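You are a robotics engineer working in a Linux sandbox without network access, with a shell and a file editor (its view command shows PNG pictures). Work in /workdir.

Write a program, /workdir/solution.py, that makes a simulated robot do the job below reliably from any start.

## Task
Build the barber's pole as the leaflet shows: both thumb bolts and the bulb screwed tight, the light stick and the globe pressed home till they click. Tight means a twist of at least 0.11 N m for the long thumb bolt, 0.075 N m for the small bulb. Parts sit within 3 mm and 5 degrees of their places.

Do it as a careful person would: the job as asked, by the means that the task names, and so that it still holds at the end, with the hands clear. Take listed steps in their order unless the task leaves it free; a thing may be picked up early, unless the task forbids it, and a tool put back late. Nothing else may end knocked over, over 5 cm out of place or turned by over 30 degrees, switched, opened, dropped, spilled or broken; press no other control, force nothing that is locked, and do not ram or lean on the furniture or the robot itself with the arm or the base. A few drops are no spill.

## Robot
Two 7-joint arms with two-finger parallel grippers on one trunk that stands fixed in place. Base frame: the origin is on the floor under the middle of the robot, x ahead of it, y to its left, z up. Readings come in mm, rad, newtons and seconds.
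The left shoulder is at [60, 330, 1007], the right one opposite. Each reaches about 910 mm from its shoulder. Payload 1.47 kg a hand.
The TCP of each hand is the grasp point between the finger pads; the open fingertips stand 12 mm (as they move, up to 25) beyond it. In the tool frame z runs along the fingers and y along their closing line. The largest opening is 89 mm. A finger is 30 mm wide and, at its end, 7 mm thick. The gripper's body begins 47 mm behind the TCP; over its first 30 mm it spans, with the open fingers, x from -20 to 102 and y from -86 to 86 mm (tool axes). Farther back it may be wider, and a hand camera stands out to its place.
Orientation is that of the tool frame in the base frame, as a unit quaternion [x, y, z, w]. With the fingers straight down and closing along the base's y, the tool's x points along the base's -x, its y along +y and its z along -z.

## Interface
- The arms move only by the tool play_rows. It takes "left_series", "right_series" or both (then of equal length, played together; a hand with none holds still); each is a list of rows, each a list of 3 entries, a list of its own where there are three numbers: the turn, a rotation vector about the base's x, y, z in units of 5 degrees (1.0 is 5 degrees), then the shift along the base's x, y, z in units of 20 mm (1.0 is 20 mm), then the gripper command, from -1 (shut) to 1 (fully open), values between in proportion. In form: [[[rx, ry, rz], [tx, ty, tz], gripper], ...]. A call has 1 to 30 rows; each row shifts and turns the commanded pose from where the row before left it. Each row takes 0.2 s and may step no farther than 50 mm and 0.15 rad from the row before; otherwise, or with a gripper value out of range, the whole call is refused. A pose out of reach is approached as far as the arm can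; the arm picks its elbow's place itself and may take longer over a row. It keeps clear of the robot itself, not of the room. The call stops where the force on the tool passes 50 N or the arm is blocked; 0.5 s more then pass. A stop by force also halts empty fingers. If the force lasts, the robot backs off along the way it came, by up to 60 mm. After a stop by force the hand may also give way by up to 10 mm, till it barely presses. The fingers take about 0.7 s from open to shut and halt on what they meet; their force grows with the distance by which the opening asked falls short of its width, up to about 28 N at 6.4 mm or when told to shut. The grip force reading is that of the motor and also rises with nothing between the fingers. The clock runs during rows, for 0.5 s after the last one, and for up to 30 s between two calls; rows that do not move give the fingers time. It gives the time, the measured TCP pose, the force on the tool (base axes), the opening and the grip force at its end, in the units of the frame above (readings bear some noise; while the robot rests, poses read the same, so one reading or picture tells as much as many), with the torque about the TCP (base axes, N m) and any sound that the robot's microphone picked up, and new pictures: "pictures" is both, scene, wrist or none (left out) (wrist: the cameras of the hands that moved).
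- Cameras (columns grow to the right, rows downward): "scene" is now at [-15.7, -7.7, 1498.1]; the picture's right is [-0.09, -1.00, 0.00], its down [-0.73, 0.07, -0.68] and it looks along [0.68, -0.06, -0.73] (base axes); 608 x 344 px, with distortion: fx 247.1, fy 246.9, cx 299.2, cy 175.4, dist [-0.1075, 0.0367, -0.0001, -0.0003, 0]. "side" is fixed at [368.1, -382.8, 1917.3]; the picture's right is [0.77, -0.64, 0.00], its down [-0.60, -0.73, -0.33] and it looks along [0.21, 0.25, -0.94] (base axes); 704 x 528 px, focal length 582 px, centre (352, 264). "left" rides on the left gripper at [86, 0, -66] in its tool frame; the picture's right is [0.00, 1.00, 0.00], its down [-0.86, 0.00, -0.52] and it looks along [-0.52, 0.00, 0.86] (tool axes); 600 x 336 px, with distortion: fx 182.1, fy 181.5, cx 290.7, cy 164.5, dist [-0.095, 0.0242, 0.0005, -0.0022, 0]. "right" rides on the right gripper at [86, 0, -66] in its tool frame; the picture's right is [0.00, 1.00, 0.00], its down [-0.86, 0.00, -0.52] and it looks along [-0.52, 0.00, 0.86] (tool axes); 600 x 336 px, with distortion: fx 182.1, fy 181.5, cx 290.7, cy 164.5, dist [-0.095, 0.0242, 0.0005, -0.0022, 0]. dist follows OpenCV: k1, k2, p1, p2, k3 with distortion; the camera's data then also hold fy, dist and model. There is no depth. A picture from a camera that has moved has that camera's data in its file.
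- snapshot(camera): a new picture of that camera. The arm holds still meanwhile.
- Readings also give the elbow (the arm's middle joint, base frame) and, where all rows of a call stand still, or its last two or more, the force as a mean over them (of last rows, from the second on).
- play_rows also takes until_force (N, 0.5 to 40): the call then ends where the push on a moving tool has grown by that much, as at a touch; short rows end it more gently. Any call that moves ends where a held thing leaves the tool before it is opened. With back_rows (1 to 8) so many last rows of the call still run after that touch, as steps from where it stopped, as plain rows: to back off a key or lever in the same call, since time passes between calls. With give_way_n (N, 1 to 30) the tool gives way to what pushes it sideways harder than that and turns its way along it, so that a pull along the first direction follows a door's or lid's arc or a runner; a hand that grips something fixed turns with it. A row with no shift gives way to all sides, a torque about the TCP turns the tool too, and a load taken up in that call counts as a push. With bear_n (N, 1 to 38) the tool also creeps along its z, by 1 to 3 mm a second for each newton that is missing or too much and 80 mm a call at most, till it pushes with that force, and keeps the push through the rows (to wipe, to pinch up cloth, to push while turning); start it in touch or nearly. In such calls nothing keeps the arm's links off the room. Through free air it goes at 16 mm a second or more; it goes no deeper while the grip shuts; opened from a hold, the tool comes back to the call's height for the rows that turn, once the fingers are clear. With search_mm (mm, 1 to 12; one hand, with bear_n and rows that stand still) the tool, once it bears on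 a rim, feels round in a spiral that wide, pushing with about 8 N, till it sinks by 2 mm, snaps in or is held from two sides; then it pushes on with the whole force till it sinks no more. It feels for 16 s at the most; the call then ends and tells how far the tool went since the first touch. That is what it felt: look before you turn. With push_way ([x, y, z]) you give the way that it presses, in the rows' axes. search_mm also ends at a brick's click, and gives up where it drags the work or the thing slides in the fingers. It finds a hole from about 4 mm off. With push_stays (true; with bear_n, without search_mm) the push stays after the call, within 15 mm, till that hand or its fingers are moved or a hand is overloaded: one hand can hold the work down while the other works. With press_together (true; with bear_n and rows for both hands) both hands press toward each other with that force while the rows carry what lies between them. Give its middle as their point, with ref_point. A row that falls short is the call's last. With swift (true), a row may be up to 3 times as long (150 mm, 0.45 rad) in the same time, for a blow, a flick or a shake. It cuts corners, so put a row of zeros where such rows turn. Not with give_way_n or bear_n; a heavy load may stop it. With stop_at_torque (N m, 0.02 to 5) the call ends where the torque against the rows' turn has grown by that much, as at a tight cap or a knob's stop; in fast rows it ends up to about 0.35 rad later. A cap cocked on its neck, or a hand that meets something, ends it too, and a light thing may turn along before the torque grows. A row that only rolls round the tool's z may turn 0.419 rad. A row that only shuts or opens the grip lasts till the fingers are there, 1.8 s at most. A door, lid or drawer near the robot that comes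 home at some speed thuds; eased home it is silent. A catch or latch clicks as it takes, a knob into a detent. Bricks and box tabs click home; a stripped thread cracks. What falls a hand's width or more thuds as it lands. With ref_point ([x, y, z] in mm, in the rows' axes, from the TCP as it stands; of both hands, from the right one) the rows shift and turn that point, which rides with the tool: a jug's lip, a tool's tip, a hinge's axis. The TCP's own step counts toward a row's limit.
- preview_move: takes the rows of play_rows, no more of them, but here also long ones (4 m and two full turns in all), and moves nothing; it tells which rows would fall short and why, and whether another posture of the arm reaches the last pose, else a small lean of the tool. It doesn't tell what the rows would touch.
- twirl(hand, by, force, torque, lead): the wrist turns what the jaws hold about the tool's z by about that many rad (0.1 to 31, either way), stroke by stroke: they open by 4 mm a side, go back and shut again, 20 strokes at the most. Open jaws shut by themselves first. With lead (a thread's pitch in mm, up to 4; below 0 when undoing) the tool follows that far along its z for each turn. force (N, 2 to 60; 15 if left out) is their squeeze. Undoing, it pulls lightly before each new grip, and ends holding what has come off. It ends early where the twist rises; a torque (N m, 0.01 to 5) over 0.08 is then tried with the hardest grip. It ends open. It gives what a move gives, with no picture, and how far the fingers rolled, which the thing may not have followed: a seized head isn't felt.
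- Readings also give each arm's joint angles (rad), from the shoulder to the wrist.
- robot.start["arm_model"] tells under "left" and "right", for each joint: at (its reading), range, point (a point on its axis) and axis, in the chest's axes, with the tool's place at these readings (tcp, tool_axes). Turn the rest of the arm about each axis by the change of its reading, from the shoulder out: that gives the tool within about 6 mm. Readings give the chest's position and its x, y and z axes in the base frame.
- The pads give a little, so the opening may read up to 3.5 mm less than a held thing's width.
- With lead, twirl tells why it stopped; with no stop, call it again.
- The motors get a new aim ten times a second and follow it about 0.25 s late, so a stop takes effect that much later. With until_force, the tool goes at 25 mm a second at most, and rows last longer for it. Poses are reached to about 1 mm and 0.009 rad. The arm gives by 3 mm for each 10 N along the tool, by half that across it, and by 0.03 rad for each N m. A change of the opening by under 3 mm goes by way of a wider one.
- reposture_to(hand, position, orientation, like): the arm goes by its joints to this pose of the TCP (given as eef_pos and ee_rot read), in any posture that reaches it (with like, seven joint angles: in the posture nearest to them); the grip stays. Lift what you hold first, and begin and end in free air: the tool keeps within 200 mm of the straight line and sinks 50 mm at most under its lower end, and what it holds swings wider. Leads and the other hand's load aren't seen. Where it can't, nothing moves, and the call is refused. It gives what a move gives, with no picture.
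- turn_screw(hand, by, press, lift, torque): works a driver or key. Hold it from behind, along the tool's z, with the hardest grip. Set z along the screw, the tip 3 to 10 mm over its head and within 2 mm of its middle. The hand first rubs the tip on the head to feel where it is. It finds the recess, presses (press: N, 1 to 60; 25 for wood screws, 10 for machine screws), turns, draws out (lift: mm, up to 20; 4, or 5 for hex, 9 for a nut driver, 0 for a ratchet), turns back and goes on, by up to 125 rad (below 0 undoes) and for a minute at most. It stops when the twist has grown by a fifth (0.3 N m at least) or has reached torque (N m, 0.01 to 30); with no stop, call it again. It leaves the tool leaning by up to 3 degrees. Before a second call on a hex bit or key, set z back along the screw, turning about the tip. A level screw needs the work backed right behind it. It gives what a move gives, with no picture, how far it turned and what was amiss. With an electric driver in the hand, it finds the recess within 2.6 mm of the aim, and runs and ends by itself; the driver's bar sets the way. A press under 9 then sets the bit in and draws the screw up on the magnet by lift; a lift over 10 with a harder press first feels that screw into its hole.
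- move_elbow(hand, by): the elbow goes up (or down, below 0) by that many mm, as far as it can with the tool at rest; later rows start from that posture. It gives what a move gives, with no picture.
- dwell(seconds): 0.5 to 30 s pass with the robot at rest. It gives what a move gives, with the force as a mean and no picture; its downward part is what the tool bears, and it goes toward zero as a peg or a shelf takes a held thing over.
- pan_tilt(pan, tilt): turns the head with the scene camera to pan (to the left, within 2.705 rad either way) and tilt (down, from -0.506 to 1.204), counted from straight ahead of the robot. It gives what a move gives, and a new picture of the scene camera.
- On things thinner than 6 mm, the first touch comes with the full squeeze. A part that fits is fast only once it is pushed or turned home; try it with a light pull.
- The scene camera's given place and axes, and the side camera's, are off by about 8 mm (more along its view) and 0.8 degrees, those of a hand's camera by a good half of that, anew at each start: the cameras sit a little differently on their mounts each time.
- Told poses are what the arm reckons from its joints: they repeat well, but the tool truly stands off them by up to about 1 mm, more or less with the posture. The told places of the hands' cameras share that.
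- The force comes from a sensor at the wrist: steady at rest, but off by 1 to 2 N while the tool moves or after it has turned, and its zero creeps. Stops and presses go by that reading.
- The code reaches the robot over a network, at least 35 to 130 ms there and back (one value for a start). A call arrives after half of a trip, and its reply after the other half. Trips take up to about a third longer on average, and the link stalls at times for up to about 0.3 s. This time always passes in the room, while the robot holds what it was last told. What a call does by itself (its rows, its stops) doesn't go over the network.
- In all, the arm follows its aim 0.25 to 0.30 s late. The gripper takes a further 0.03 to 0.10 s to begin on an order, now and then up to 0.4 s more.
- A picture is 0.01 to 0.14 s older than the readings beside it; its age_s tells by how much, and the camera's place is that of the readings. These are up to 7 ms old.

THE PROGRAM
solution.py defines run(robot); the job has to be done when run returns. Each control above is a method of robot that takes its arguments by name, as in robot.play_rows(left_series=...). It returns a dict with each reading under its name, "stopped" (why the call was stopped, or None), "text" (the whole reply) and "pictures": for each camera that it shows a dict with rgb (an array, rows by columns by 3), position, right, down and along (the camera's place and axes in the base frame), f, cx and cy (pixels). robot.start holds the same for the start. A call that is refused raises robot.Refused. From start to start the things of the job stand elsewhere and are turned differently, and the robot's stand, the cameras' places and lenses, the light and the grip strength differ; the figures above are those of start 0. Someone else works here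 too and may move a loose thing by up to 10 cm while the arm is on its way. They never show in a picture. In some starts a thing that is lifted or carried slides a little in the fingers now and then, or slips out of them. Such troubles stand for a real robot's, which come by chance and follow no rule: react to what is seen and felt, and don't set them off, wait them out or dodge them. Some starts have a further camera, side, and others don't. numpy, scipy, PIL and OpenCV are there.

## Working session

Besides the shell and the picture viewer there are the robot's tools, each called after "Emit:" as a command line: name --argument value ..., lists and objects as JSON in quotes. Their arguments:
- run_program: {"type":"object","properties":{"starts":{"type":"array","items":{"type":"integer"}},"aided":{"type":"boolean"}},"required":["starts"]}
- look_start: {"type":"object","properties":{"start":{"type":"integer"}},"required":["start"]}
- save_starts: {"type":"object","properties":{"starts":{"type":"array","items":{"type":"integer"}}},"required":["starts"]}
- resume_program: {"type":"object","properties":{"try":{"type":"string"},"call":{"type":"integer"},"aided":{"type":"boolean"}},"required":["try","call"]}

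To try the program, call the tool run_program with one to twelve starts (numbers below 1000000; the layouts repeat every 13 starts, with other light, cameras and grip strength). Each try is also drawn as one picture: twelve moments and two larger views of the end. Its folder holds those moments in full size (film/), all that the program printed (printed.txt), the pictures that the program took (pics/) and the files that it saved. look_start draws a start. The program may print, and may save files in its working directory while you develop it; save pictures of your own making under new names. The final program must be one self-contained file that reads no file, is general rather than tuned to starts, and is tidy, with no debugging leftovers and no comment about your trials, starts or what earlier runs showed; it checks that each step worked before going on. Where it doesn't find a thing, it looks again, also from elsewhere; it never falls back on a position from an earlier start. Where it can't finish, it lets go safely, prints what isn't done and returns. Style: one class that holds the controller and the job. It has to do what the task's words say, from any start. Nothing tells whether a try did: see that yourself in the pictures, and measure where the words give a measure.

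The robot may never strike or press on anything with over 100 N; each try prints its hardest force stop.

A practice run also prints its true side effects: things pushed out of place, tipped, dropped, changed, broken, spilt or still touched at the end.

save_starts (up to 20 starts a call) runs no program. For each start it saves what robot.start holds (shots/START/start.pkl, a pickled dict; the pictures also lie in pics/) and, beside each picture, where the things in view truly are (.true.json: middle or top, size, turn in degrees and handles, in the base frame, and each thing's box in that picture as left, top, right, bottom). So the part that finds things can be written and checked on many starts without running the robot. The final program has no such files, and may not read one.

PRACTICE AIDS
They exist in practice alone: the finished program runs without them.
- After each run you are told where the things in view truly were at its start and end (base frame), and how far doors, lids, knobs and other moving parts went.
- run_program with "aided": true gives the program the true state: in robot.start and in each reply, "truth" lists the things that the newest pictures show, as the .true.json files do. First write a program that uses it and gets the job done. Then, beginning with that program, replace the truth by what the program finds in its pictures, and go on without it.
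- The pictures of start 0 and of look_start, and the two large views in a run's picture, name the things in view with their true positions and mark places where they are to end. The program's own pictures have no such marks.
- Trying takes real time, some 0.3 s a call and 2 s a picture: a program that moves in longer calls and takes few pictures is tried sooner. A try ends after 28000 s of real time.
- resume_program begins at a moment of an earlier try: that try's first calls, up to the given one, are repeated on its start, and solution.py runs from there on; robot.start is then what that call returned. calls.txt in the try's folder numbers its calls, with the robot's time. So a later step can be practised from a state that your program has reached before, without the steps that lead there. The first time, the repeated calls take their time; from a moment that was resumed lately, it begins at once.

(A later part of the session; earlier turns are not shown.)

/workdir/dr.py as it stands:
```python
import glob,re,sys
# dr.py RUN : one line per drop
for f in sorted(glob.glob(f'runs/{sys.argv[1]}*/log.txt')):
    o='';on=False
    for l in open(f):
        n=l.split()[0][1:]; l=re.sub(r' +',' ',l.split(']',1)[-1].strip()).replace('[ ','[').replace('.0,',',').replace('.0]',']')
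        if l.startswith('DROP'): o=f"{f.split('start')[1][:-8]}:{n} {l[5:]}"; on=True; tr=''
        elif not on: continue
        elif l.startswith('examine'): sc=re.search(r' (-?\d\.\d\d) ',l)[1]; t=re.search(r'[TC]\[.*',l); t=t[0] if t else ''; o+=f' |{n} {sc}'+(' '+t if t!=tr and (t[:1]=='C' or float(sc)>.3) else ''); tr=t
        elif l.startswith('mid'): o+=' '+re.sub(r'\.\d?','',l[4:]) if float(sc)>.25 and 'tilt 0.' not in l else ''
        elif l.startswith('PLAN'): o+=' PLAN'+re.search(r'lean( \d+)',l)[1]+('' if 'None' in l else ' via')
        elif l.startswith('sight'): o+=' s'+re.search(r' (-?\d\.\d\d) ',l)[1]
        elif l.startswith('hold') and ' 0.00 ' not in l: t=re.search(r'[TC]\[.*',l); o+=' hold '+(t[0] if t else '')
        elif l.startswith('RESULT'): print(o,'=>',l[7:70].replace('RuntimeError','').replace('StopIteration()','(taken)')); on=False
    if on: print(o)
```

Emit:
run_program --starts '[108,109,110,111,112,113,114,115]' --aided true

```text
start 108: the program ran to its end; ended at 554 s after 293 calls; force stops 0; side effects: none; picture: runs/030_start108/film.png
truly, at the start (base frame, mm): drive ring middle [781.0, -158.0, 750.0], turned -112.0 degrees; striped drum middle [822.0, -266.0, 799.0], turned 97.0 degrees; top bush middle [732.0, -223.0, 748.0], turned 77.0 degrees; clear tube middle [636.0, -227.0, 815.0], turned -133.0 degrees; brass collar middle [728.0, -48.0, 749.0], turned -68.0 degrees; hollow pillar middle [285.0, -576.0, 820.0], turned -131.0 degrees; hollow pillar middle [251.0, -615.0, 820.0], turned -131.0 degrees; pole crown middle [727.0, -370.0, 759.0], turned -12.0 degrees; name plate middle [289.0, -469.0, 766.0], turned -131.0 degrees; light stick middle [202.0, -573.0, 813.0], turned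 -131.0 degrees; long thumb bolt middle [352.0, -497.0, 835.0], turned -131.0 degrees; long thumb bolt middle [318.0, -536.0, 835.0], turned -131.0 degrees; small bulb middle [402.0, -719.0, 761.0], turned -117.0 degrees; white globe middle [499.0, -309.0, 772.0], turned -90.0 degrees; pole parts stand middle [277.0, -534.0, 774.0], turned -131.0 degrees; pole base middle [537.0, -453.0, 769.0], turned -135.0 degrees
truly, at the end (base frame, mm): drive ring middle [537.0, -453.0, 793.0], turned -101.0 degrees; striped drum middle [822.0, -266.0, 799.0], turned 97.0 degrees; top bush middle [732.0, -223.0, 748.0], turned 77.0 degrees; clear tube middle [636.0, -227.0, 815.0], turned -133.0 degrees; brass collar middle [728.0, -48.0, 749.0], turned -68.0 degrees; hollow pillar middle [284.0, -576.0, 820.0], turned -131.0 degrees; hollow pillar middle [250.0, -615.0, 820.0], turned -131.0 degrees; pole crown middle [727.0, -370.0, 759.0], turned -12.0 degrees; name plate middle [289.0, -469.0, 766.0], turned -131.0 degrees; light stick middle [202.0, -573.0, 813.0], turned -115.0 degrees; long thumb bolt middle [352.0, -497.0, 835.0], turned -131.0 degrees; long thumb bolt middle [318.0, -536.0, 835.0], turned -131.0 degrees; small bulb middle [402.0, -719.0, 761.0], turned -117.0 degrees; white globe middle [499.0, -309.0, 772.0], turned -90.0 degrees; pole base middle [537.0, -453.0, 769.0], turned -135.0 degrees
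d stick
Stopped: the stick is not to be seen. Not done: fit the stick, fit the drum, fit the bush, fit the tube, fit the collar, fit the pillar 1, fit the pillar 2, fit the crown, fit the bolt 1, fit the bolt 2, fit the bulb, fit the globe, fit the plate, tighten the bolt 1, tighten the bolt 2, tighten the bulb
end {}

start 109: the program ran to its end; ended at 2070 s after 1192 calls; force stops 0; side effects: none; picture: runs/030_start109/film.png
truly, at the start (base frame, mm): drive ring middle [649.0, -129.0, 750.0], turned -35.0 degrees; striped drum middle [538.0, 166.0, 799.0], turned -66.0 degrees; top bush middle [554.0, 321.0, 748.0], turned -30.0 degrees; clear tube middle [807.0, 436.0, 815.0], turned 110.0 degrees; brass collar middle [632.0, 332.0, 749.0], turned 94.0 degrees; hollow pillar middle [739.0, -300.0, 820.0], turned -80.0 degrees; hollow pillar middle [749.0, -351.0, 820.0], turned -80.0 degrees; pole crown middle [670.0, 188.0, 759.0], turned 147.0 degrees; name plate middle [660.0, -229.0, 766.0], turned -80.0 degrees; light stick middle [686.0, -363.0, 813.0], turned -80.0 degrees; long thumb bolt middle [721.0, -198.0, 835.0], turned -80.0 degrees; long thumb bolt middle [730.0, -249.0, 835.0], turned -80.0 degrees; small bulb middle [559.0, -34.0, 761.0], turned -8.0 degrees; white globe middle [862.0, -90.0, 772.0], turned 129.0 degrees; pole parts stand middle [702.0, -280.0, 774.0], turned -80.0 degrees
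truly, at the end (base frame, mm): drive ring middle [700.0, 9.0, 793.0], turned -54.0 degrees; striped drum middle [700.0, 9.0, 847.0], turned -75.0 degrees; top bush middle [700.0, 9.0, 908.0], turned -59.0 degrees; clear tube middle [700.0, 9.0, 851.0], turned 73.0 degrees; brass collar middle [700.0, 9.0, 785.0], turned 65.0 degrees; hollow pillar middle [700.0, -35.0, 855.0], turned -44.0 degrees; hollow pillar middle [700.0, 55.0, 855.0], turned -69.0 degrees; pole crown middle [700.0, 10.0, 939.0], turned 90.0 degrees; name plate middle [655.0, 10.0, 793.0], turned 90.0 degrees; light stick middle [700.0, 10.0, 847.0], turned -50.0 degrees; long thumb bolt middle [700.0, -35.0, 869.0], turned 174.0 degrees; long thumb bolt middle [700.0, 55.0, 869.0], turned -73.0 degrees; small bulb middle [700.0, 10.0, 966.0], turned -166.0 degrees; white globe middle [700.0, 10.0, 976.0], turned -80.0 degrees; pop screen middle [660.0, 546.0, 824.0], turned -90.0 degrees; pole parts stand middle [702.0, -280.0, 774.0], turned -80.0 degrees
the ring is not where it was
d stick
d pillar 1
d pillar 2
d bolt 1
d bolt 2
d bulb
d globe
d plate
the fingers did not close on the plate
end {'stick': 14, 'tube': 17, 'bolt 1': 13, 'bolt 2': 13, 'globe': 13, 'plate': 27}

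start 110: the program ran to its end; ended at 2427 s after 1528 calls; force stops 0; side effects: bp bolt0 on the floor; picture: runs/030_start110/film.png
truly, at the start (base frame, mm): drive ring middle [774.0, 307.0, 750.0], turned 105.0 degrees; striped drum middle [701.0, 81.0, 799.0], turned 168.0 degrees; top bush middle [575.0, 63.0, 748.0], turned 32.0 degrees; clear tube middle [561.0, 271.0, 815.0], turned 28.0 degrees; brass collar middle [700.0, 178.0, 749.0], turned 108.0 degrees; hollow pillar middle [648.0, -397.0, 820.0], turned -90.0 degrees; hollow pillar middle [647.0, -449.0, 820.0], turned -90.0 degrees; pole crown middle [548.0, -129.0, 759.0], turned 169.0 degrees; name plate middle [582.0, -313.0, 766.0], turned -90.0 degrees; light stick middle [583.0, -449.0, 813.0], turned -90.0 degrees; long thumb bolt middle [648.0, -293.0, 835.0], turned -90.0 degrees; long thumb bolt middle [648.0, -345.0, 835.0], turned -90.0 degrees; small bulb middle [843.0, -141.0, 761.0], turned 27.0 degrees; white globe middle [791.0, -342.0, 772.0], turned 35.0 degrees
truly, at the end (base frame, mm): drive ring middle [699.0, -90.0, 793.0], turned 54.0 degrees; striped drum middle [698.0, -90.0, 847.0], turned 157.0 degrees; top bush middle [699.0, -90.0, 908.0], turned 11.0 degrees; clear tube middle [697.0, -90.0, 851.0], turned 8.0 degrees; brass collar middle [699.0, -90.0, 785.0], turned 90.0 degrees; hollow pillar middle [699.0, -136.0, 855.0], turned -33.0 degrees; hollow pillar middle [700.0, -45.0, 855.0], turned -77.0 degrees; pole crown middle [694.0, -90.0, 939.0], turned 83.0 degrees; name plate middle [598.0, -93.0, 757.0], turned -97.0 degrees; light stick middle [699.0, -90.0, 847.0], turned -60.0 degrees; long thumb bolt middle [286.0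, -161.0, 7.0], turned -132.0 degrees; long thumb bolt middle [700.0, -45.0, 869.0], turned -111.0 degrees; small bulb middle [694.0, -90.0, 966.0], turned -44.0 degrees; white globe middle [596.0, 45.0, 772.0], turned 104.0 degrees; pop screen middle [660.0, 446.0, 824.0], turned -90.0 degrees; pole parts stand middle [614.0, -372.0, 774.0], turned -90.0 degrees
d pillar 2
d bolt 1
d bolt 2
the bolt 2 is not to be seen
d bulb
d globe
the globe does not go into its place
the globe does not go into its place
the globe could not be fitted
d plate
the fingers did not close on the plate
the plate is not where it was
the plate is not where it was
the fingers did not close on the plate
Stopped: too many plate. Not done: fit the bolt 2, fit the globe, fit the plate, tighten the bolt 2
end {'bolt 1': 13, 'globe': 177, 'plate': 15}

start 111: the program ran to its end; ended at 2469 s after 1429 calls; force stops 0; side effects: none; picture: runs/030_start111/film.png
truly, at the start (base frame, mm): drive ring middle [712.0, 343.0, 750.0], turned -139.0 degrees; striped drum middle [550.0, 287.0, 799.0], turned 178.0 degrees; top bush middle [850.0, 250.0, 748.0], turned 152.0 degrees; clear tube middle [590.0, 110.0, 815.0], turned 81.0 degrees; brass collar middle [643.0, 264.0, 749.0], turned 6.0 degrees; hollow pillar middle [713.0, -331.0, 820.0], turned -87.0 degrees; hollow pillar middle [715.0, -383.0, 820.0], turned -87.0 degrees; pole crown middle [750.0, 111.0, 759.0], turned 21.0 degrees; name plate middle [643.0, -250.0, 766.0], turned -87.0 degrees; light stick middle [651.0, -386.0, 813.0], turned -87.0 degrees; long thumb bolt middle [708.0, -227.0, 835.0], turned -87.0 degrees; long thumb bolt middle [710.0, -279.0, 835.0], turned -87.0 degrees; small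 bulb middle [556.0, -191.0, 761.0], turned 93.0 degrees; white globe middle [873.0, -317.0, 772.0], turned 46.0 degrees; pomade tin lid middle [132.0, -550.0, 1127.0], turned 180.0 degrees; pomade tin middle [132.0, -550.0, 1119.0], turned 180.0 degrees
truly, at the end (base frame, mm): drive ring middle [700.0, -40.0, 793.0], turned -156.0 degrees; striped drum middle [700.0, -40.0, 847.0], turned 159.0 degrees; top bush middle [700.0, -40.0, 908.0], turned 135.0 degrees; clear tube middle [700.0, -40.0, 851.0], turned 74.0 degrees; brass collar middle [700.0, -40.0, 785.0], turned -19.0 degrees; hollow pillar middle [700.0, -86.0, 855.0], turned 36.0 degrees; hollow pillar middle [700.0, 5.0, 855.0], turned -78.0 degrees; pole crown middle [700.0, -40.0, 939.0], turned 90.0 degrees; name plate middle [655.0, -41.0, 793.0], turned -90.0 degrees; light stick middle [700.0, -40.0, 847.0], turned -139.0 degrees; long thumb bolt middle [700.0, -85.0, 869.0], turned -53.0 degrees; long thumb bolt middle [700.0, 5.0, 869.0], turned -84.0 degrees; small bulb middle [700.0, -40.0, 966.0], turned -37.0 degrees; white globe middle [700.0, -40.0, 976.0], turned -15.0 degrees; pop screen middle [660.0, 496.0, 824.0], turned -90.0 degrees; pole parts stand middle [679.0, -307.0, 774.0], turned -87.0 degrees
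d stick
the collar slipped from the fingers
d pillar 2
d bolt 1
d bolt 2
the bulb is not where it was
d bulb
d globe
d plate
end {'stick': 39, 'collar': 13, 'bolt 1': 15, 'bolt 2': 13, 'bulb': 13, 'globe': 61}

start 112: the program ran to its end; ended at 1550 s after 876 calls; force stops 0; side effects: none; picture: runs/030_start112/film.png
truly, at the start (base frame, mm): drive ring middle [579.0, -52.0, 750.0], turned 124.0 degrees; striped drum middle [671.0, 75.0, 799.0], turned -165.0 degrees; top bush middle [632.0, 313.0, 748.0], turned 13.0 degrees; clear tube middle [789.0, 328.0, 815.0], turned 11.0 degrees; brass collar middle [621.0, 223.0, 749.0], turned -20.0 degrees; hollow pillar middle [691.0, -316.0, 820.0], turned -90.0 degrees; hollow pillar middle [690.0, -368.0, 820.0], turned -90.0 degrees; pole crown middle [576.0, 84.0, 759.0], turned -85.0 degrees; name plate middle [625.0, -232.0, 766.0], turned -90.0 degrees; light stick middle [626.0, -368.0, 813.0], turned -90.0 degrees; long thumb bolt middle [691.0, -212.0, 835.0], turned -90.0 degrees; long thumb bolt middle [691.0, -264.0, 835.0], turned -90.0 degrees; small bulb middle [807.0, -365.0, 761.0], turned -154.0 degrees; white globe middle [548.0, -191.0, 772.0], turned 63.0 degrees; pole parts stand middle [658.0, -290.0, 774.0], turned -90.0 degrees
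truly, at the end (base frame, mm): drive ring middle [700.0, -90.0, 793.0], turned 115.0 degrees; striped drum middle [700.0, -90.0, 847.0], turned -176.0 degrees; top bush middle [700.0, -91.0, 908.0], turned -12.0 degrees; clear tube middle [700.0, -91.0, 851.0], turned -19.0 degrees; brass collar middle [701.0, -90.0, 785.0], turned -41.0 degrees; hollow pillar middle [700.0, -136.0, 855.0], turned -51.0 degrees; hollow pillar middle [701.0, -46.0, 855.0], turned -90.0 degrees; pole crown middle [700.0, -90.0, 939.0], turned -91.0 degrees; name plate middle [596.0, -82.0, 757.0], turned -93.0 degrees; light stick middle [700.0, -90.0, 847.0], turned -71.0 degrees; long thumb bolt middle [700.0, -135.0, 869.0], turned -112.0 degrees; long thumb bolt middle [700.0, -45.0, 869.0], turned -74.0 degrees; small bulb middle [700.0, -90.0, 966.0], turned 34.0 degrees; white globe middle [552.0, -19.0, 772.0], turned -92.0 degrees; pop screen middle [660.0, 446.0, 824.0], turned -90.0 degrees; square post middle [690.0, 504.0, 819.0], turned -90.0 degrees
d bolt 1
d bolt 2
d bulb
d globe
the globe could not be fitted
d plate
the plate is not where it was
the plate is not where it was
the plate is not where it was
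the plate is not where it was
Stopped: too many plate. Not done: fit the globe, fit the plate
end {'bolt 1': 13, 'bolt 2': 13, 'plate': 15}

start 113: the program ran to its end; ended at 1566 s after 1024 calls; force stops 0; side effects: none; picture: runs/030_start113/film.png
truly, at the start (base frame, mm): drive ring middle [593.0, 316.0, 750.0], turned -179.0 degrees; striped drum middle [567.0, 177.0, 799.0], turned 166.0 degrees; top bush middle [578.0, 90.0, 748.0], turned 152.0 degrees; clear tube middle [540.0, 248.0, 815.0], turned -116.0 degrees; brass collar middle [694.0, 442.0, 749.0], turned 21.0 degrees; hollow pillar middle [738.0, -226.0, 820.0], turned -86.0 degrees; hollow pillar middle [741.0, -278.0, 820.0], turned -86.0 degrees; pole crown middle [717.0, 204.0, 759.0], turned -67.0 degrees; name plate middle [666.0, -147.0, 766.0], turned -86.0 degrees; light stick middle [678.0, -283.0, 813.0], turned -86.0 degrees; long thumb bolt middle [730.0, -122.0, 835.0], turned -86.0 degrees; long thumb bolt middle [734.0, -174.0, 835.0], turned -86.0 degrees; small bulb middle [876.0, -269.0, 761.0], turned 171.0 degrees; white globe middle [723.0, -442.0, 772.0], turned -6.0 degrees; pole base middle [700.0, 10.0, 769.0], turned -90.0 degrees; pole parts stand middle [703.0, -202.0, 774.0], turned -86.0 degrees
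truly, at the end (base frame, mm): drive ring middle [700.0, 10.0, 793.0], turned -134.0 degrees; striped drum middle [700.0, 9.0, 847.0], turned 146.0 degrees; top bush middle [700.0, 10.0, 908.0], turned 144.0 degrees; clear tube middle [700.0, 10.0, 851.0], turned -129.0 degrees; brass collar middle [700.0, 10.0, 785.0], turned -22.0 degrees; hollow pillar middle [775.0, -97.0, 747.0], turned -98.0 degrees; hollow pillar middle [700.0, 54.0, 855.0], turned -85.0 degrees; pole crown middle [717.0, 204.0, 759.0], turned -67.0 degrees; name plate middle [666.0, -147.0, 766.0], turned -86.0 degrees; light stick middle [700.0, 10.0, 847.0], turned -60.0 degrees; long thumb bolt middle [730.0, -122.0, 835.0], turned -86.0 degrees; long thumb bolt middle [734.0, -174.0, 835.0], turned -86.0 degrees; small bulb middle [876.0, -269.0, 761.0], turned 171.0 degrees; white globe middle [723.0, -442.0, 772.0], turned -6.0 degrees; pop screen middle [660.0, 546.0, 824.0], turned -90.0 degrees; pole parts stand middle [703.0, -202.0, 774.0], turned -86.0 degrees
the ring slipped from the fingers
the tube does not go into its place
Stopped: there is no way to take the pillar 2. Not done: fit the pillar 2, fit the crown, fit the bolt 1, fit the bolt 2, fit the bulb, fit the globe, fit the plate, tighten the bolt 1, tighten the bolt 2, tighten the bulb
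end {'tube': 79, 'pillar 2': 52}

start 114: the program ran to its end; ended at 2452 s after 1480 calls; force stops 0; side effects: bp bolt1 on the floor; picture: runs/030_start114/film.png
truly, at the start (base frame, mm): drive ring middle [586.0, 307.0, 750.0], turned 97.0 degrees; striped drum middle [719.0, 345.0, 799.0], turned -14.0 degrees; top bush middle [817.0, -1.0, 748.0], turned 34.0 degrees; clear tube middle [590.0, 396.0, 815.0], turned 109.0 degrees; brass collar middle [588.0, 189.0, 749.0], turned 75.0 degrees; hollow pillar middle [749.0, -257.0, 820.0], turned -119.0 degrees; hollow pillar middle [724.0, -302.0, 820.0], turned -119.0 degrees; pole crown middle [726.0, 153.0, 759.0], turned 164.0 degrees; name plate middle [731.0, -152.0, 766.0], turned -119.0 degrees; light stick middle [667.0, -272.0, 813.0], turned -119.0 degrees; long thumb bolt middle [799.0, -166.0, 835.0], turned -119.0 degrees; long thumb bolt middle [774.0, -211.0, 835.0], turned -119.0 degrees; small bulb middle [607.0, -436.0, 761.0], turned 21.0 degrees; white globe middle [589.0, -332.0, 772.0], turned -179.0 degrees; pomade tin middle [132.0, -500.0, 1119.0], turned 180.0 degrees; pomade tin lid middle [132.0, -500.0, 1127.0], turned 180.0 degrees
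truly, at the end (base frame, mm): drive ring middle [700.0, 9.0, 793.0], turned 57.0 degrees; striped drum middle [699.0, 9.0, 847.0], turned -46.0 degrees; top bush middle [700.0, 9.0, 908.0], turned 0.0 degrees; clear tube middle [700.0, 10.0, 851.0], turned 15.0 degrees; brass collar middle [700.0, 10.0, 785.0], turned 52.0 degrees; hollow pillar middle [700.0, -36.0, 855.0], turned -60.0 degrees; hollow pillar middle [700.0, 55.0, 855.0], turned -120.0 degrees; pole crown middle [700.0, 9.0, 938.0], turned -152.0 degrees; name plate middle [731.0, -152.0, 766.0], turned -119.0 degrees; light stick middle [700.0, 10.0, 847.0], turned -89.0 degrees; long thumb bolt middle [597.0, -115.0, 747.0], turned -59.0 degrees; long thumb bolt middle [216.0, -401.0, 7.0], turned -42.0 degrees; small bulb middle [700.0, 9.0, 965.0], turned 144.0 degrees; white globe middle [589.0, -332.0, 772.0], turned -179.0 degrees; pop screen middle [660.0, 546.0, 824.0], turned -90.0 degrees; pomade tin middle [132.0, -500.0, 1119.0], turned 180.0 degrees
d pillar 1
d pillar 2
d bolt 1
the bolt 1 is not where it was
the bolt 1 is not to be seen
d bolt 2
the bolt 2 is not where it was
too many bolt 2
d bulb
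Stopped: the bulb does not come tight. Not done: fit the bolt 1, fit the bolt 2, fit the globe, fit the plate, tighten the bolt 1, tighten the bolt 2, tighten the bulb
end {'pillar 1': 13, 'bolt 2': 36, 'bulb': 21}

start 115: the program ran to its end; ended at 2128 s after 1230 calls; force stops 0; side effects: none; picture: runs/030_start115/film.png
truly, at the start (base frame, mm): drive ring middle [707.0, 243.0, 750.0], turned -150.0 degrees; striped drum middle [786.0, 238.0, 799.0], turned 126.0 degrees; top bush middle [625.0, 321.0, 748.0], turned -47.0 degrees; clear tube middle [678.0, 455.0, 815.0], turned -68.0 degrees; brass collar middle [540.0, 334.0, 749.0], turned 120.0 degrees; hollow pillar middle [607.0, -293.0, 820.0], turned -111.0 degrees; hollow pillar middle [589.0, -342.0, 820.0], turned -111.0 degrees; pole crown middle [591.0, 161.0, 759.0], turned 119.0 degrees; name plate middle [575.0, -191.0, 766.0], turned -111.0 degrees; light stick middle [529.0, -319.0, 813.0], turned -111.0 degrees; long thumb bolt middle [644.0, -196.0, 835.0], turned -111.0 degrees; long thumb bolt middle [626.0, -245.0, 835.0], turned -111.0 degrees; small bulb middle [853.0, -228.0, 761.0], turned -49.0 degrees; white globe middle [549.0, -60.0, 772.0], turned -154.0 degrees; pole parts stand middle [586.0, -257.0, 774.0], turned -111.0 degrees; pole base middle [700.0, 10.0, 769.0], turned -90.0 degrees
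truly, at the end (base frame, mm): drive ring middle [700.0, 13.0, 793.0], turned -162.0 degrees; striped drum middle [700.0, 14.0, 847.0], turned 103.0 degrees; top bush middle [700.0, 13.0, 908.0], turned -80.0 degrees; clear tube middle [699.0, 13.0, 851.0], turned -139.0 degrees; brass collar middle [700.0, 13.0, 785.0], turned 109.0 degrees; hollow pillar middle [699.0, -33.0, 855.0], turned -39.0 degrees; hollow pillar middle [702.0, 58.0, 855.0], turned -85.0 degrees; pole crown middle [699.0, 12.0, 939.0], turned 87.0 degrees; name plate middle [574.0, 23.0, 742.0], turned -75.0 degrees; light stick middle [700.0, 13.0, 847.0], turned -82.0 degrees; long thumb bolt middle [558.0, -139.0, 747.0], turned -66.0 degrees; long thumb bolt middle [702.0, 58.0, 869.0], turned -83.0 degrees; small bulb middle [699.0, 12.0, 966.0], turned -27.0 degrees; white globe middle [699.0, 12.0, 977.0], turned -176.0 degrees; pole parts stand middle [585.0, -257.0, 774.0], turned -111.0 degrees; pop screen middle [660.0, 546.0, 824.0], turned -90.0 degrees
d pillar 1
d bolt 2
there is no way to take the bolt 2
the bulb is not where it was
d bulb
d globe
d plate
the fingers did not close on the plate
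the plate is not where it was
the fingers did not close on the plate
the fingers did not close on the plate
Stopped: too many plate. Not done: fit the bolt 2, fit the plate, tighten the bolt 2
end {'pillar 1': 16, 'bolt 2': 53, 'bulb': 13, 'plate': 15}
```

```bash
cd /workdir; cat ll.sh; python dr.py 030; grep -v '   \. ' runs/030_start108/log.txt | sed -n '/DROP/,$p' | cut -c1-170 | head -40
```

```text
#!/bin/bash
# ll.sh RUN START from to : compact log lines
awk -v a=$3 -v b=$4 '{n=substr($1,2)+0} n>=a&&n<=b' runs/$1*_start$2/log.txt | sed -E "s/ +/ /g; s/\[ /[/g; s/ \]/]/g; s/ j3 [-0-9.]+//; s/ Tz [-0-9.]+//; s/'until_force': /u/; s/'give_way_n': /g/; s/^\[([0-9]+) [0-9]+\]/\1/; s/ \. ([lr]) play/ \1/; s/\.([] ])/\1/g; s/ y-?[0-9]+ t/ t/; s/STOP the tool touched.*/STOP/" | cut -c1-${5:-150}
108:100 stick 4 |105 0.24 |139 0.10 |155 0.10 |164 0.15 |180 0.00 |195 0.13 |195 0.00 |198 0.10 |200 0.12 |235 0.26 |247 0.18 |263 0.09 |275 0.17 |291 0.08 => stick ('the stick is not to be seen') 1
109:208 stick 2 |225 0.59 T[0.5 0.1 -0. ] y11 t0 PLAN 30 s0.70 s0.58 hold T[-1.5 -1.5 0.1] y40 t0 => ok stick 2
109:407 pillar 1 2 |424 0.43 T[0.3 0. 0. ] y22 t0 PLAN 30 s0.56 s0.56 hold T[-1. -0.2 0.2] y22 t0 => ok pillar 1 2
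109:463 pillar 2 2 |480 0.44 T[-0.1 0.3 0. ] y-2 t0 PLAN 20 s0.62 s0.54 hold T[-1.2 -3.1 -0.5] y46 t0 => ok pillar 2 2
109:545 bolt 1 7 |562 0.40 T[0.2 0.2 0. ] y-16 t1 PLAN 30 s0.64 s0.51 hold T[-1.5 -0.7 0.3] y13 t1 => ok bolt 1 2
109:602 bolt 2 25 |618 0.11 C[594, -25, 747] y-127 t87 |668 0.37 [594 -23 744] az 139 tilt 87 |684 0.33 [591 -27 744] az 138 tilt 87 |700 0.40 [595 -23 744] az 139 tilt 87 PLAN 80 s0.61 s0.58 hold T[-0.7 0.9 0.4] y262 t1 => ok bolt 2 2
109:744 bulb 3 |761 0.33 C[557, -30, 751] y29 t90 [557 -29 748] az 118 tilt 90 |811 0.34 [557 -29 748] az 117 tilt 90 |827 0.35 [557 -29 748] az 117 tilt 90 |843 0.36 [558 -29 748] az 116 tilt 90 |859 0.34 [557 -29 748] az 117 tilt 90 |875 0.35 [557 -29 748] az 118 tilt 90 PLAN 60 s0.33 s0.35 hold T[0.6 -1. -1.1] y-76 t0 => ok bulb 2
109:941 globe 18 |950 0.06 C[609, -54, 767] y-117 t81 |1001 0.48 [610 -53 764] az -24 tilt 69 PLAN 65 s0.63 s0.65 hold T[-1.7 -2. -5.2] y10 t12 => ok globe 2
109:1045 plate 29 |1062 0.49 C[570, -4, 742] y-91 t90 PLAN 60 s0.70 s0.44 |1123 0.68 [570 -3 739] az 179 tilt 90 PLAN 90 s0.67 s0.59 hold T[-1.9 0.2 2. ] y180 t0 => ok plate 3
110:314 pillar 2 4 |331 0.50 T[0.3 -0.6 0. ] y18 t0 PLAN 10 s0.44 s0.43 hold T[0.5 0.4 -0.2] y57 t0 => ok pillar 2 2
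110:394 bolt 1 6 |411 0.46 T[0.5 1.2 0. ] y-41 t1 PLAN 30 s0.63 s0.56 hold T[2.2 1.2 0.5] y-12 t0 => ok bolt 1 2
110:451 bolt 2 21 |467 0.10 |517 0.18 C[286, -161, 7] y-132 t87 |550 0.06 |567 0.15 |617 0.17 C[286, -161, 7] y-132 t87 |633 0.14 |650 0.07 |667 0.18 C[286, -161, 7] y-132 t87 => bolt 2 ('the bolt 2 is not to be seen') 1
110:679 bulb 20 |696 0.05 C[698, -219, 751] y5 t90 |746 0.38 [698 -217 751] az 100 tilt 90 |762 0.38 [699 -217 751] az 104 tilt 90 PLAN 90 s0.28 s0.37 hold T[0.8 -0.9 3.2] y52 t1 => ok bulb 2
110:824 globe 12 |837 0.06 C[701, -207, 772] y-125 t161 |887 0.55 [700 -206 770] az 76 tilt 159 PLAN 120 via s0.75 s0.66 |924 0.42 C[564, 59, 767] y97 t81 [563 59 769] az 2 tilt 95 PLAN 90 s0.35 s0.51 hold T[-0.9 3.4 -6.4] y215 t14 hold T[1.1 -0.5 -3.8] y214 t15 hold T[1.1 -1. -4.2] y214 t14 |1193 0.44 C[567, 59, 766] y97 t82 [567 59 767] az 1 tilt 95 PLAN 90 s0.42 s0.74 hold T[-4. -7.4 -3.4] y226 t17 hold T[-5. -4.6 -4.5] y227 t19 hold T[-4.5 -4.5 -3.9] y227 t19 => globe ('the globe could not be fitted') 4
110:1405 plate 26 |1422 0.47 T[17.8 220.1 -1. ] y-7 t0 PLAN 65 s0.55 s0.44 |1449 0.44 T[17.9 221.4 -9. ] y-7 t0 PLAN 60 s0.41 s0.27 |1474 0.45 T[17.9 221. -9. ] y-7 t0 PLAN 60 s0.42 s0.34 |1499 0.43 T[17.5 218.4 -1. ] y-7 t0 PLAN 60 s0.54 s0.42 |1526 0.55 T[35.2 222.1 -9. ] y-7 t0 PLAN 60 => plate ('too many plate') 6
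111:140 stick 29 |157 0.11 C[594, -90, 747] y14 t90 |199 0.57 [592 -90 746] az 104 tilt 90 PLAN 90 s0.56 s0.60 hold T[-0.2 0.2 0.5] y-49 t0 hold T[0.8 1. 1.3] y-49 t0 => ok stick 2
111:470 pillar 2 29 |487 0.21 |535 0.53 T[1.7 0.9 0. ] y57 t0 PLAN 10 s0.50 s0.48 hold T[1. 0.2 -1.1] y126 t0 => ok pillar 2 2
111:600 bolt 1 10 |617 0.12 |667 0.40 T[32.5 7.3 -46.9] y3 t0 [596 -260 773] az -161 tilt 105 PLAN 70 s0.53 s0.50 hold T[3.3 2.5 0.5] y5 t2 => ok bolt 1 2
111:716 bolt 2 24 |732 0.12 C[597, -53, 747] y29 t87 |782 0.41 [595 -53 746] az 119 tilt 87 PLAN 80 s0.62 s0.57 hold T[2. 0.1 1.5] y35 t0 => ok bolt 2 2
111:893 bulb 4 |910 0.04 C[534, -134, 751] y-2 t90 |960 0.37 [532 -135 750] az 88 tilt 90 |976 0.37 [532 -135 750] az 88 tilt 90 |992 0.36 [532 -135 750] az 87 tilt 90 |1008 0.38 [532 -135 750] az 88 tilt 90 |1024 0.38 [532 -135 750] az 88 tilt 90 PLAN 90 s0.41 s0.58 hold T[0.3 1.5 2.3] y53 t0 => ok bulb 3
111:1086 globe 24 |1103 0.04 C[780, -215, 770] y-54 t123 |1149 0.62 [779 -215 768] az -23 tilt 126 PLAN 140 via s0.41 s0.43 |1183 0.44 C[586, 97, 769] y-51 t122 [587 96 768] az 10 tilt 126 PLAN 130 via s0.55 s0.42 |1217 0.43 C[641, 208, 772] y-48 t161 [634 209 769] az 75 tilt 175 PLAN 110 via s0.49 s0.41 |1254 0.45 C[558, 213, 766] y58 t82 [558 212 765] az -5 tilt 93 PLAN 85 s0.43 s0.53 hold T[-0.5 -0. -6.3] y75 t12 hold T[-0.7 0.4 -3.7] y75 t7 => ok globe 5
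111:1385 plate 3 |1402 0.62 T[2.1 0.4 0. ] y3 t0 PLAN 60 s0.67 s0.51 hold T[1.7 1. -3.1] y0 t0 => ok plate 2
112:366 bolt 1 2 |383 0.51 T[-0.7 0.8 0. ] y-15 t0 PLAN 30 s0.65 s0.59 hold T[-0. 1. 0.1] y7 t0 => ok bolt 1 2
112:423 bolt 2 7 |440 0.52 T[-1.4 -1.3 0. ] y-42 t1 PLAN 30 s0.66 s0.61 hold T[-0.4 -1. 0.1] y-33 t1 => ok bolt 2 2
112:479 bulb 17 |496 0.03 C[735, -311, 751] y88 t90 |542 0.33 [735 -310 750] az -1 tilt 90 |554 0.35 [736 -311 750] az 0 tilt 90 |566 0.33 [735 -311 750] az 0 tilt 90 |578 0.34 [735 -311 750] az 1 tilt 90 |590 0.35 [735 -311 750] az 0 tilt 90 PLAN 90 s0.32 s0.46 hold T[0.6 -0.1 0.3] y124 t0 => ok bulb 2
112:651 globe 4 |668 0.06 C[652, -167, 772] y143 t144 |718 0.55 [653 -166 771] az -107 tilt 145 PLAN 90 via s0.59 s0.62 => globe ('the globe could not be fitted') 2
112:757 plate 18 |774 0.50 T[-10.6 152. 0. ] y-3 t0 PLAN 60 s0.55 s0.33 |799 0.52 T[-7.3 153. -9. ] y-3 t0 PLAN 60 s0.62 s0.39 |824 0.50 T[-7.5 151.3 -9. ] y-3 t0 PLAN 60 s0.62 s0.39 |849 0.51 T[-8.9 162.7 0. ] y-3 t0 PLAN 60 s0.46 s0.30 |874 0.55 T[-5.6 159.5 -9. ] y-3 t0 PLAN 60 => plate ('too many plate') 6
114:286 pillar 1 5 |303 0.41 T[-0. -0.3 0. ] y-24 t0 PLAN 30 s0.53 s0.56 hold T[-0.2 -0.8 0.3] y-25 t0 => ok pillar 1 2
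114:345 pillar 2 4 |362 0.43 T[0. -0.5 0. ] y-46 t0 PLAN 20 s0.40 s0.42 hold T[0.2 0.6 -0. ] y37 t0 => ok pillar 2 2
114:428 bolt 1 20 |445 0.08 |495 0.23 |529 0.10 |545 0.09 |595 0.27 |612 0.07 |629 0.26 PLAN 30 s0.09 |651 0.24 |701 0.22 |735 0.26 |752 0.03 |801 0.25 |817 0.12 => bolt 1 ('the bolt 1 is not to be seen') 2
114:829 bolt 2 2 |842 0.51 T[0.8 -0.7 0. ] y-44 t0 PLAN 30 s0.57 s0.57 hold T[0.9 0.6 0.3] y-35 t0 |886 0.37 T[-3.6 -2.5 -2. ] y-31 t3 |935 0.05 PLAN 30 s0.46 s0.51 hold T[-5. -3.8 -0.9] y-18 t3 |979 0.39 T[-1.7 -3.1 3. ] y-13 t2 PLAN 20 s0.46 s0.06 |1010 0.18 C[642, -156, 747] y137 t87 |1060 0.36 [640 -156 746] az -134 tilt 87 |1076 0.38 [639 -154 746] az -133 tilt 87 |1092 0.35 [640 -156 746] az -134 tilt 87 |1108 0.34 [640 -156 746] az -134 tilt 87 |1124 0.26 PLAN 70 s0.52 s0.50 hold T[1.1 0.3 -0.8] y38 t1 |1171 0.22 C[597, -115, 747] y-59 t87 |1221 0.34 [596 -115 746] az -148 tilt 87 |1237 0.32 [596 -115 746] az -147 tilt 87 |1253 0.35 [599 -119 746] az -150 tilt 87 |1269 0.36 [596 -115 746] az -147 tilt 87 |1285 0.22 PLAN 60 => bolt 2 ('too many bolt 2') 6
114:1297 bulb 2 |1314 0.56 T[0.1 -0.1 0. ] y102 t0 PLAN 30 s0.63 s0.61 hold T[-0.3 -0.2 -0.3] y124 t1 |1357 0.45 T[-0.1 -0.5 4. ] y124 t2 PLAN 30 s0.55 s0.50 hold T[1.5 -1.1 3.5] y120 t2 => ok bulb 3
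115:281 pillar 1 11 |298 0.13 |344 0.60 T[1. -0.3 0. ] y-3 t0 PLAN 30 s0.62 s0.52 hold T[-0.2 0. 0.3] y8 t0 => ok pillar 1 2
115:476 bolt 2 24 |492 0.10 C[771, -207, 747] y-89 t87 |538 0.43 [769 -209 747] az -10 tilt 87 PLAN 90 via s0.42 s0.43 |575 0.34 C[594, 110, 747] y150 t87 [593 109 747] az -130 tilt 87 |626 0.31 [594 109 747] az -129 tilt 87 |642 0.30 [593 109 747] az -130 tilt 87 |658 0.25 |674 0.33 [593 110 747] az -130 tilt 87 |690 0.08 PLAN 60 s0.52 s0.42 hold T[1.6 -1.2 -0. ] y92 t1 hold T[-1.2 -1.7 0.3] y93 t2 |833 0.50 T[-0.2 0.1 2. ] y94 t0 => bolt 2 ('there is no way to take the bolt 2') 3
115:912 bulb 4 |929 0.42 C[861, -254, 751] y162 t90 [860 -253 751] az -107 tilt 90 PLAN 85 s0.42 s0.25 hold T[2. 1.2 -0.7] y66 t1 => ok bulb 3
115:994 globe 17 |1011 0.06 |1061 0.69 T[0. -0.7 -1. ] y-62 t0 PLAN 30 s0.82 s0.67 hold T[1.8 -1. 3.4] y-84 t0 => ok globe 2
115:1100 plate 25 |1118 0.45 C[574, 23, 742] y-75 t90 PLAN 60 s0.67 s0.51 |1147 0.43 PLAN 60 s0.63 s0.35 |1173 0.44 PLAN 60 s0.62 s0.49 |1201 0.47 PLAN 60 s0.63 s0.48 |1228 0.46 PLAN 60 => plate ('too many plate') 6
[100 194] DROP stick 4
[105 200] examine stick  0.24 [ 197.7 -567.9  740. ] tilt [0. 0.] yaw -0.6 T[ 4.3 -5.1  9. ] y-25 t0
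[105 200]     mid [ 197.7 -567.9  804. ] az 0 tilt 0.0
[123 216] scan rack 0.48 [ 273.8 -534.8  739.7] [0. 0. 1.] yaw -41  2nd 0.11 31.6s
[123 216] scan stick 0.08 [ 806.8 -135.3  746.6] [-0.8 -0.6  0. ] yaw -144 T[-604.8 -437.7    2.4] y-25 t0 2nd 0.08 37.5s
[139 265] examine stick  0.10 [ 783.9 -147.   746.9] tilt [-44.8 -35.7] yaw -141.4 T[-581.9 -426.     2.1] y-25 t0
[139 265]     mid [ 733.9 -187.   746.9] az -141 tilt 90.0
[155 289] examine stick  0.10 [ 785.4 -151.9  746.9] tilt [-46.8 -33. ] yaw -144.8 T[-583.4 -421.1    2.1] y-25 t0
[155 289]     mid [ 733.1 -188.8  746.9] az -145 tilt 90.0
[155 289] scan stick 0.19 [ 795.3 -484.8  739.7] [0. 0. 1.] yaw 0 T[-593.3  -88.2    9.3] y-25 t0 2nd 0.19 2.3s
[164 306] examine stick  0.15 [ 791.9 -489.4  740. ] tilt [0. 0.] yaw 9.0 T[-589.9  -83.6    9. ] y-25 t0
[164 306]     mid [ 791.9 -489.4  804. ] az 0 tilt 0.0
[180 324] scan rack 0.45 [ 275.3 -533.3  739.7] [0. 0. 1.] yaw -41  2nd 0.10 29.5s
[180 324] scan stick 0.17 [1028.8   30.7  739.7] [0. 0. 1.] yaw 1 T[-826.8 -603.7    9.3] y-25 t0 2nd 0.16 47.6s
[180 324] examine stick  0.00 [1028.8   30.7  739.7] tilt [0. 0.] yaw -8.4 T[-826.8 -603.7    9.3] y-25 t0
[180 324]     mid [1028.8   30.7  803.7] az 0 tilt 0.0
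[195 374] examine stick  0.13 [ 676.5 -362.5  747.2] tilt [ 8.5 -1.9] yaw -1.6 T[-474.5 -210.5    1.8] y-25 t0
[195 374]     mid [ 686.1 -364.7  810.5] az -13 tilt 8.8
[195 374] examine stick  0.00 [1080.3  103.7  746.6] tilt [-39.8 -41.2] yaw -134.0 T[-878.3 -676.7    2.4] y-25 t0
[195 374]     mid [1035.8   57.7  746.6] az -134 tilt 90.0
[198 383] examine stick  0.10 [ 993.8 -400.3  746.7] tilt [-41.2 -39.8] yaw 44.4 T[-791.8 -172.7    2.3] y-25 t0
[198 383]     mid [ 947.7 -444.7  745.4] az -136 tilt 91.1
[198 383] scan stick 0.24 [ 953.3 -325.3  739.7] [0. 0. 1.] yaw 0 T[-751.3 -247.7    9.3] y-25 t0 2nd 0.20 2.4s
[200 388] examine stick  0.12 [ 948.9 -340.9  740. ] tilt [0. 0.] yaw -0.6 T[-746.9 -232.1    9. ] y-25 t0
[200 388]     mid [ 948.9 -340.9  804. ] az 0 tilt 0.0
[223 411] scan rack 0.45 [ 275.3 -534.8  739.7] [0. 0. 1.] yaw -41  2nd 0.18 22.8s
[223 411] scan stick 0.30 [ 283.8 -565.3  739.7] [0. 0. 1.] yaw 0 T[-81.8  -7.7   9.3] y-25 t0 2nd 0.19 40.9s
[235 454] examine stick  0.26 [ 272.8 -566.9  740. ] tilt [0. 0.] yaw -9.4 T[-70.8  -6.1   9. ] y-25 t0
[235 454]     mid [ 272.8 -566.9  804. ] az 0 tilt 0.0
[247 472] examine stick  0.18 [ 264.3 -569.3  749. ] tilt [0. 0.] yaw -9.4 T[-62.3  -3.7   0. ] y-25 t0
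[247 472]     mid [ 264.3 -569.3  813. ] az 0 tilt 0.0
[263 497] examine stick  0.09 [ 464.3 -271.9  739.7] tilt [0. 0.] yaw -5.4 T[-262.3 -301.1    9.3] y-25 t0
[263 497]     mid [ 464.3 -271.9  803.7] az 0 tilt 0.0
[275 516] examine stick  0.17 [ 312.9 -506.3  740. ] tilt [0. 0.] yaw -7.1 T[-110.9  -66.7    9. ] y-25 t0
[275 516]     mid [ 312.9 -506.3  804. ] az 0 tilt 0.0
[275 516] scan stick 0.19 [ 472.8 -263.3  739.7] [0. 0. 1.] yaw 0 T[-270.8 -309.7    9.3] y-25 t0 2nd 0.16 2.7s
[291 544] examine stick  0.08 [ 463.4 -271.7  739.7] tilt [0. 0.] yaw 7.7 T[-261.4 -301.3    9.3] y-25 t0
[291 544]     mid [ 463.4 -271.7  803.7] az 0 tilt 0.0
[291 544] RESULT stick RuntimeError('the stick is not to be seen') 1
[293 554] shelf (118, 256)
```

```bash
cd /workdir && grep -v '   \. ' runs/030_start113/log.txt | sed -n '/PLAN tube/,$p' | cut -c1-170 | head -70
```

```text
[290 498] PLAN tube left lean 30 take -10 put -30 1.4s None cant 0 w50
[295 506] sight tube  0.58 [539.9 248.3 740. ] tilt [0. 0.] yaw -0.1 T[ 0.1 -0.3  0. ] y-26 t0
[298 510] sight tube  0.60 [540.2 248.4 740. ] tilt [0. 0.] yaw -0.1 T[-0.2 -0.4  0. ] y-26 t0
[300 512] hold tube  0.00 [540.  247.9 740. ] tilt [0.  0.1] yaw -0.1 T[-0.   0.1 -0. ] y-26 t0
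[304 522] hold tube  0.08 [647.5  39.4 937.2] tilt [ 0. -0.] yaw -20.5 T[ -8.5   6.6 -14.2] y-42 t1
[304 522] pole base  0.55 [699.9  10.4 739.8] tilt [0. 0.] yaw -0.2 T[ 0.1 -0.4  0.2] y0 t0
[304 522] mouth base  0.00 [699.6  10.4 739.8] tilt [0. 0.] yaw -0.3 T[ 0.4 -0.4  0.2] y0 t0
[358 576] walls tube  0.07 [699.2   9.8 929.7] tilt [ 0. -0.] yaw -20.5 T[ -8.2   6.2 -13.7] y-42 t1
[361 580] hold tube  0.09 [646.3  41.5 937.5] tilt [ 0. -0.] yaw -20.5 T[ -8.3   6.5 -13.5] y-42 t1
[361 580] pole base  0.53 [700.   10.  739.8] tilt [0. 0.] yaw -0.3 T[ 0.  -0.   0.2] y0 t0
[361 580] mouth base  0.00 [700.   10.1 739.8] tilt [0. 0.] yaw -0.1 T[ 0.  -0.1  0.2] y0 t0
[415 634] walls tube  -0.10 [700.3   9.6 929.6] tilt [-0.1  0.1] yaw -20.5 T[ -8.3   6.4 -13.6] y-42 t1
[418 638] hold tube  0.08 [646.6  41.8 938.5] tilt [0.3 0.1] yaw -20.6 T[ -8.6   6.2 -14.5] y-42 t1
[418 638] pole base  0.53 [700.3  10.2 739.8] tilt [0. 0.] yaw -0.1 T[-0.3 -0.2  0.2] y0 t0
[418 638] mouth base  0.00 [700.1  10.3 739.8] tilt [0. 0.] yaw -0.1 T[-0.1 -0.3  0.2] y0 t0
[472 693] walls tube  0.10 [700.6   9.4 929.6] tilt [-0.1 -0.3] yaw -20.5 T[ -8.6   5.6 -13.6] y-42 t1
[496 733] examine tube  0.54 [550.8 165.4 740. ] tilt [0. 0.] yaw 1.0 T[ 0.2 -0.4  0. ] y-34 t0
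[496 733]     mid [550.8 165.4 815. ] az 0 tilt 0.0
[496 733] PLAN tube left lean 30 take -19 put -30 1.4s None cant 0 w50
[501 748] sight tube  0.58 [551.2 165.  740. ] tilt [0. 0.] yaw 1.0 T[-0.2  0.   0. ] y-34 t0
[504 752] sight tube  0.59 [551.3 165.4 740. ] tilt [0. 0.] yaw 1.0 T[-0.3 -0.4  0. ] y-34 t0
[506 754] hold tube  0.00 [551.4 165.5 740. ] tilt [-0.  -0.1] yaw 1.0 T[-0.4 -0.5 -0. ] y-34 t0
[509 761] hold tube  0.55 [646.4  42.3 938.4] tilt [-0.1 -0.2] yaw -9.9 T[-0.4 -0.3 -0.4] y-45 t0
[509 761] pole base  0.52 [699.9  10.4 739.8] tilt [0. 0.] yaw -0.1 T[ 0.1 -0.4  0.2] y0 t0
[509 761] mouth base  0.00 [700.1  10.2 739.8] tilt [0. 0.] yaw -0.2 T[-0.1 -0.2  0.2] y0 t0
[522 785] pole base  0.56 [699.4   9.9 739.8] tilt [0. 0.] yaw -0.2 T[0.6 0.1 0.2] y0 t0
[522 785] seat tube dz -1.0 0.44 [701.4   8.1 774.8] tilt [-0.8  0.7] yaw -0.2 T[-1.4  1.9  1.2] y-45 t0
[522 785] RESULT ok tube 2
[522 785] PLAN collar left lean 60 take 20 put -30 2.1s None cant 0 w59
[527 799] sight collar  0.82 [692.7 442.  740. ] tilt [0. 0.] yaw -0.1 T[1.3 0.  0. ] y111 t0
[530 803] sight collar  0.80 [692.9 442.1 740. ] tilt [0. 0.] yaw -0.1 T[ 1.1 -0.1  0. ] y111 t0
[532 805] hold collar  0.00 [693.2 442.1 740. ] tilt [-0.2  0.5] yaw -0.1 T[ 0.8 -0.1  1. ] y111 t0
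[537 822] hold collar  0.75 [644.1  41.6 947.7] tilt [0.2 0.2] yaw -49.9 T[-0.1  0.4  0.3] y66 t0
[537 822] pole base  0.48 [700.    9.4 739.8] tilt [0. 0.] yaw -0.2 T[0.  0.6 0.2] y0 t0
[537 822] mouth base  0.00 [699.7   9.6 739.8] tilt [0. 0.] yaw -0.2 T[0.3 0.4 0.2] y0 t0
[544 837]   MOVED brass collar [700.  10. 816.] [699.  10. 785.] tilt 0 tcp [697.5  11.1 834. ]
[550 846] pole base  0.53 [699.7  10.1 739.8] tilt [0. 0.] yaw -0.2 T[ 0.3 -0.1  0.2] y0 t0
[550 846] seat collar dz -1.6 0.61 [699.4  10.1 774.3] tilt [-0.  0.] yaw -0.2 T[-0.4 -0.1  1.7] y68 t0
[550 846] RESULT ok collar 1
[550 846] PLAN pillar 1 right lean 30 take 4 put 0 19.6s None cant 0 w14
[556 866] sight pillar 1  0.71 [ 739.8 -278.6  749. ] tilt [0. 0.] yaw 3.9 T[1.2 0.6 0. ] y4 t0
[560 871] sight pillar 1  0.67 [ 740.  -278.7  749. ] tilt [0. 0.] yaw 3.9 T[1.  0.7 0. ] y4 t0
[562 873] hold pillar 1  0.00 [ 740.1 -279.9  749. ] tilt [-0.   0.5] yaw 3.9 T[ 0.9  1.9 -0. ] y4 t0
[566 886] hold pillar 1  0.64 [648.3  55.2 819.7] tilt [ 0.  -0.2] yaw -0.7 T[1.7 0.8 0.3] y5 t0
[566 886] pole base  0.55 [698.5   9.5 739.8] tilt [0. 0.] yaw -0.2 T[1.5 0.5 0.2] y0 t0
[566 886] mouth base  0.00 [698.6   9.4 739.8] tilt [0. 0.] yaw 0.0 T[1.4 0.6 0.2] y0 t0
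[578 902] pole base  0.51 [698.6   9.4 739.8] tilt [0. 0.] yaw 0.0 T[1.4 0.6 0.2] y0 t0
[578 902] seat pillar 1 dz -1.6 0.53 [698.9  53.8 782.2] tilt [0.  0.1] yaw -0.2 T[1.1 0.2 1.8] y5 t0
[578 902] RESULT ok pillar 1 1
[578 902] PLAN pillar 2 right lean 20 take 44 put 90 4.3s None cant 0 w14
[583 914] sight pillar 2  0.63 [ 736.4 -226.5  749. ] tilt [0. 0.] yaw 3.9 T[1.6 0.5 0. ] y4 t0
[587 919] sight pillar 2  0.59 [ 736.1 -226.4  749. ] tilt [0. 0.] yaw 3.9 T[1.9 0.4 0. ] y4 t0
[589 920] hold pillar 2  0.00 [ 736.1 -226.4  749. ] tilt [-0.1  0.1] yaw 3.9 T[ 0.9  0.4 -0. ] y4 t0
[592 927] hold pillar 2  0.23 [698.5 -83.5 802.6] tilt [-0.  -0.3] yaw 49.8 T[-0.5 -2.5 -5.6] y45 t0
[592 927] pole base  0.54 [698.8   8.6 739.8] tilt [0. 0.] yaw -0.2 T[1.2 1.4 0.2] y0 t0
[592 927] mouth base  0.00 [699.2   9.2 739.8] tilt [0. 0.] yaw -0.2 T[0.8 0.8 0.2] y0 t0
[647 982] walls pillar 2  -0.03 [699.8 -36.3 802.4] tilt [-0.1  0.2] yaw 49.9 T[-5.8 -6.7 -5.4] y45 t6
[650 986] hold pillar 2  0.32 [698.4 -87.9 820. ] tilt [-0.1  0.1] yaw 49.9 T[-5.4 -7.1 -5. ] y45 t6
[650 986] pole base  0.52 [699.2   9.3 739.8] tilt [0. 0.] yaw -0.2 T[0.8 0.7 0.2] y0 t0
[650 986] mouth base  0.00 [699.4   9.8 739.8] tilt [0. 0.] yaw -0.1 T[0.6 0.2 0.2] y0 t0
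[671 1013] pole base  0.46 [698.1   7.5 739.8] tilt [0. 0.] yaw -0.1 T[1.9 2.5 0.2] y0 t0
[671 1013] seat pillar 2 dz 2.3 0.29 [697.4 -39.6 786.1] tilt [-0.   0.1] yaw -0.7 T[ -4.4  -4.4 -10.1] y46 t8
[687 1030] examine pillar 2  0.34 [698.4 -38.8 776. ] tilt [0. 0.] yaw 0.5 T[-5.4 -5.2  0. ] y46 t8
[687 1030]     mid [698.4 -38.8 847. ] az 0 tilt 0.0
[716 1065] scan rack 0.44 [ 700.5 -202.6  739.8] [0. 0. 1.] yaw 4  2nd 0.18 9.1s
[716 1065] scan pillar 2 0.16 [680.  354.4 746.3] [0.1 1.  0. ] yaw 84 T[  20.  -300.4   37.7] y5 t0 2nd 0.13 14.7s
[732 1099] examine pillar 2  0.08 [677.3 355.1 746.3] tilt [ 5.8 57. ] yaw 84.2 T[  22.7 -301.1   37.7] y5 t0
[732 1099]     mid [684.5 425.7 746.3] az 84 tilt 90.0
[748 1127] examine pillar 2  0.09 [698.7 518.1 746.5] tilt [-10.2 -56.4] yaw -100.3 T[   1.3 -464.1   37.5] y5 t0
[748 1127]     mid [686.  448.3 746.5] az -100 tilt 90.0
```

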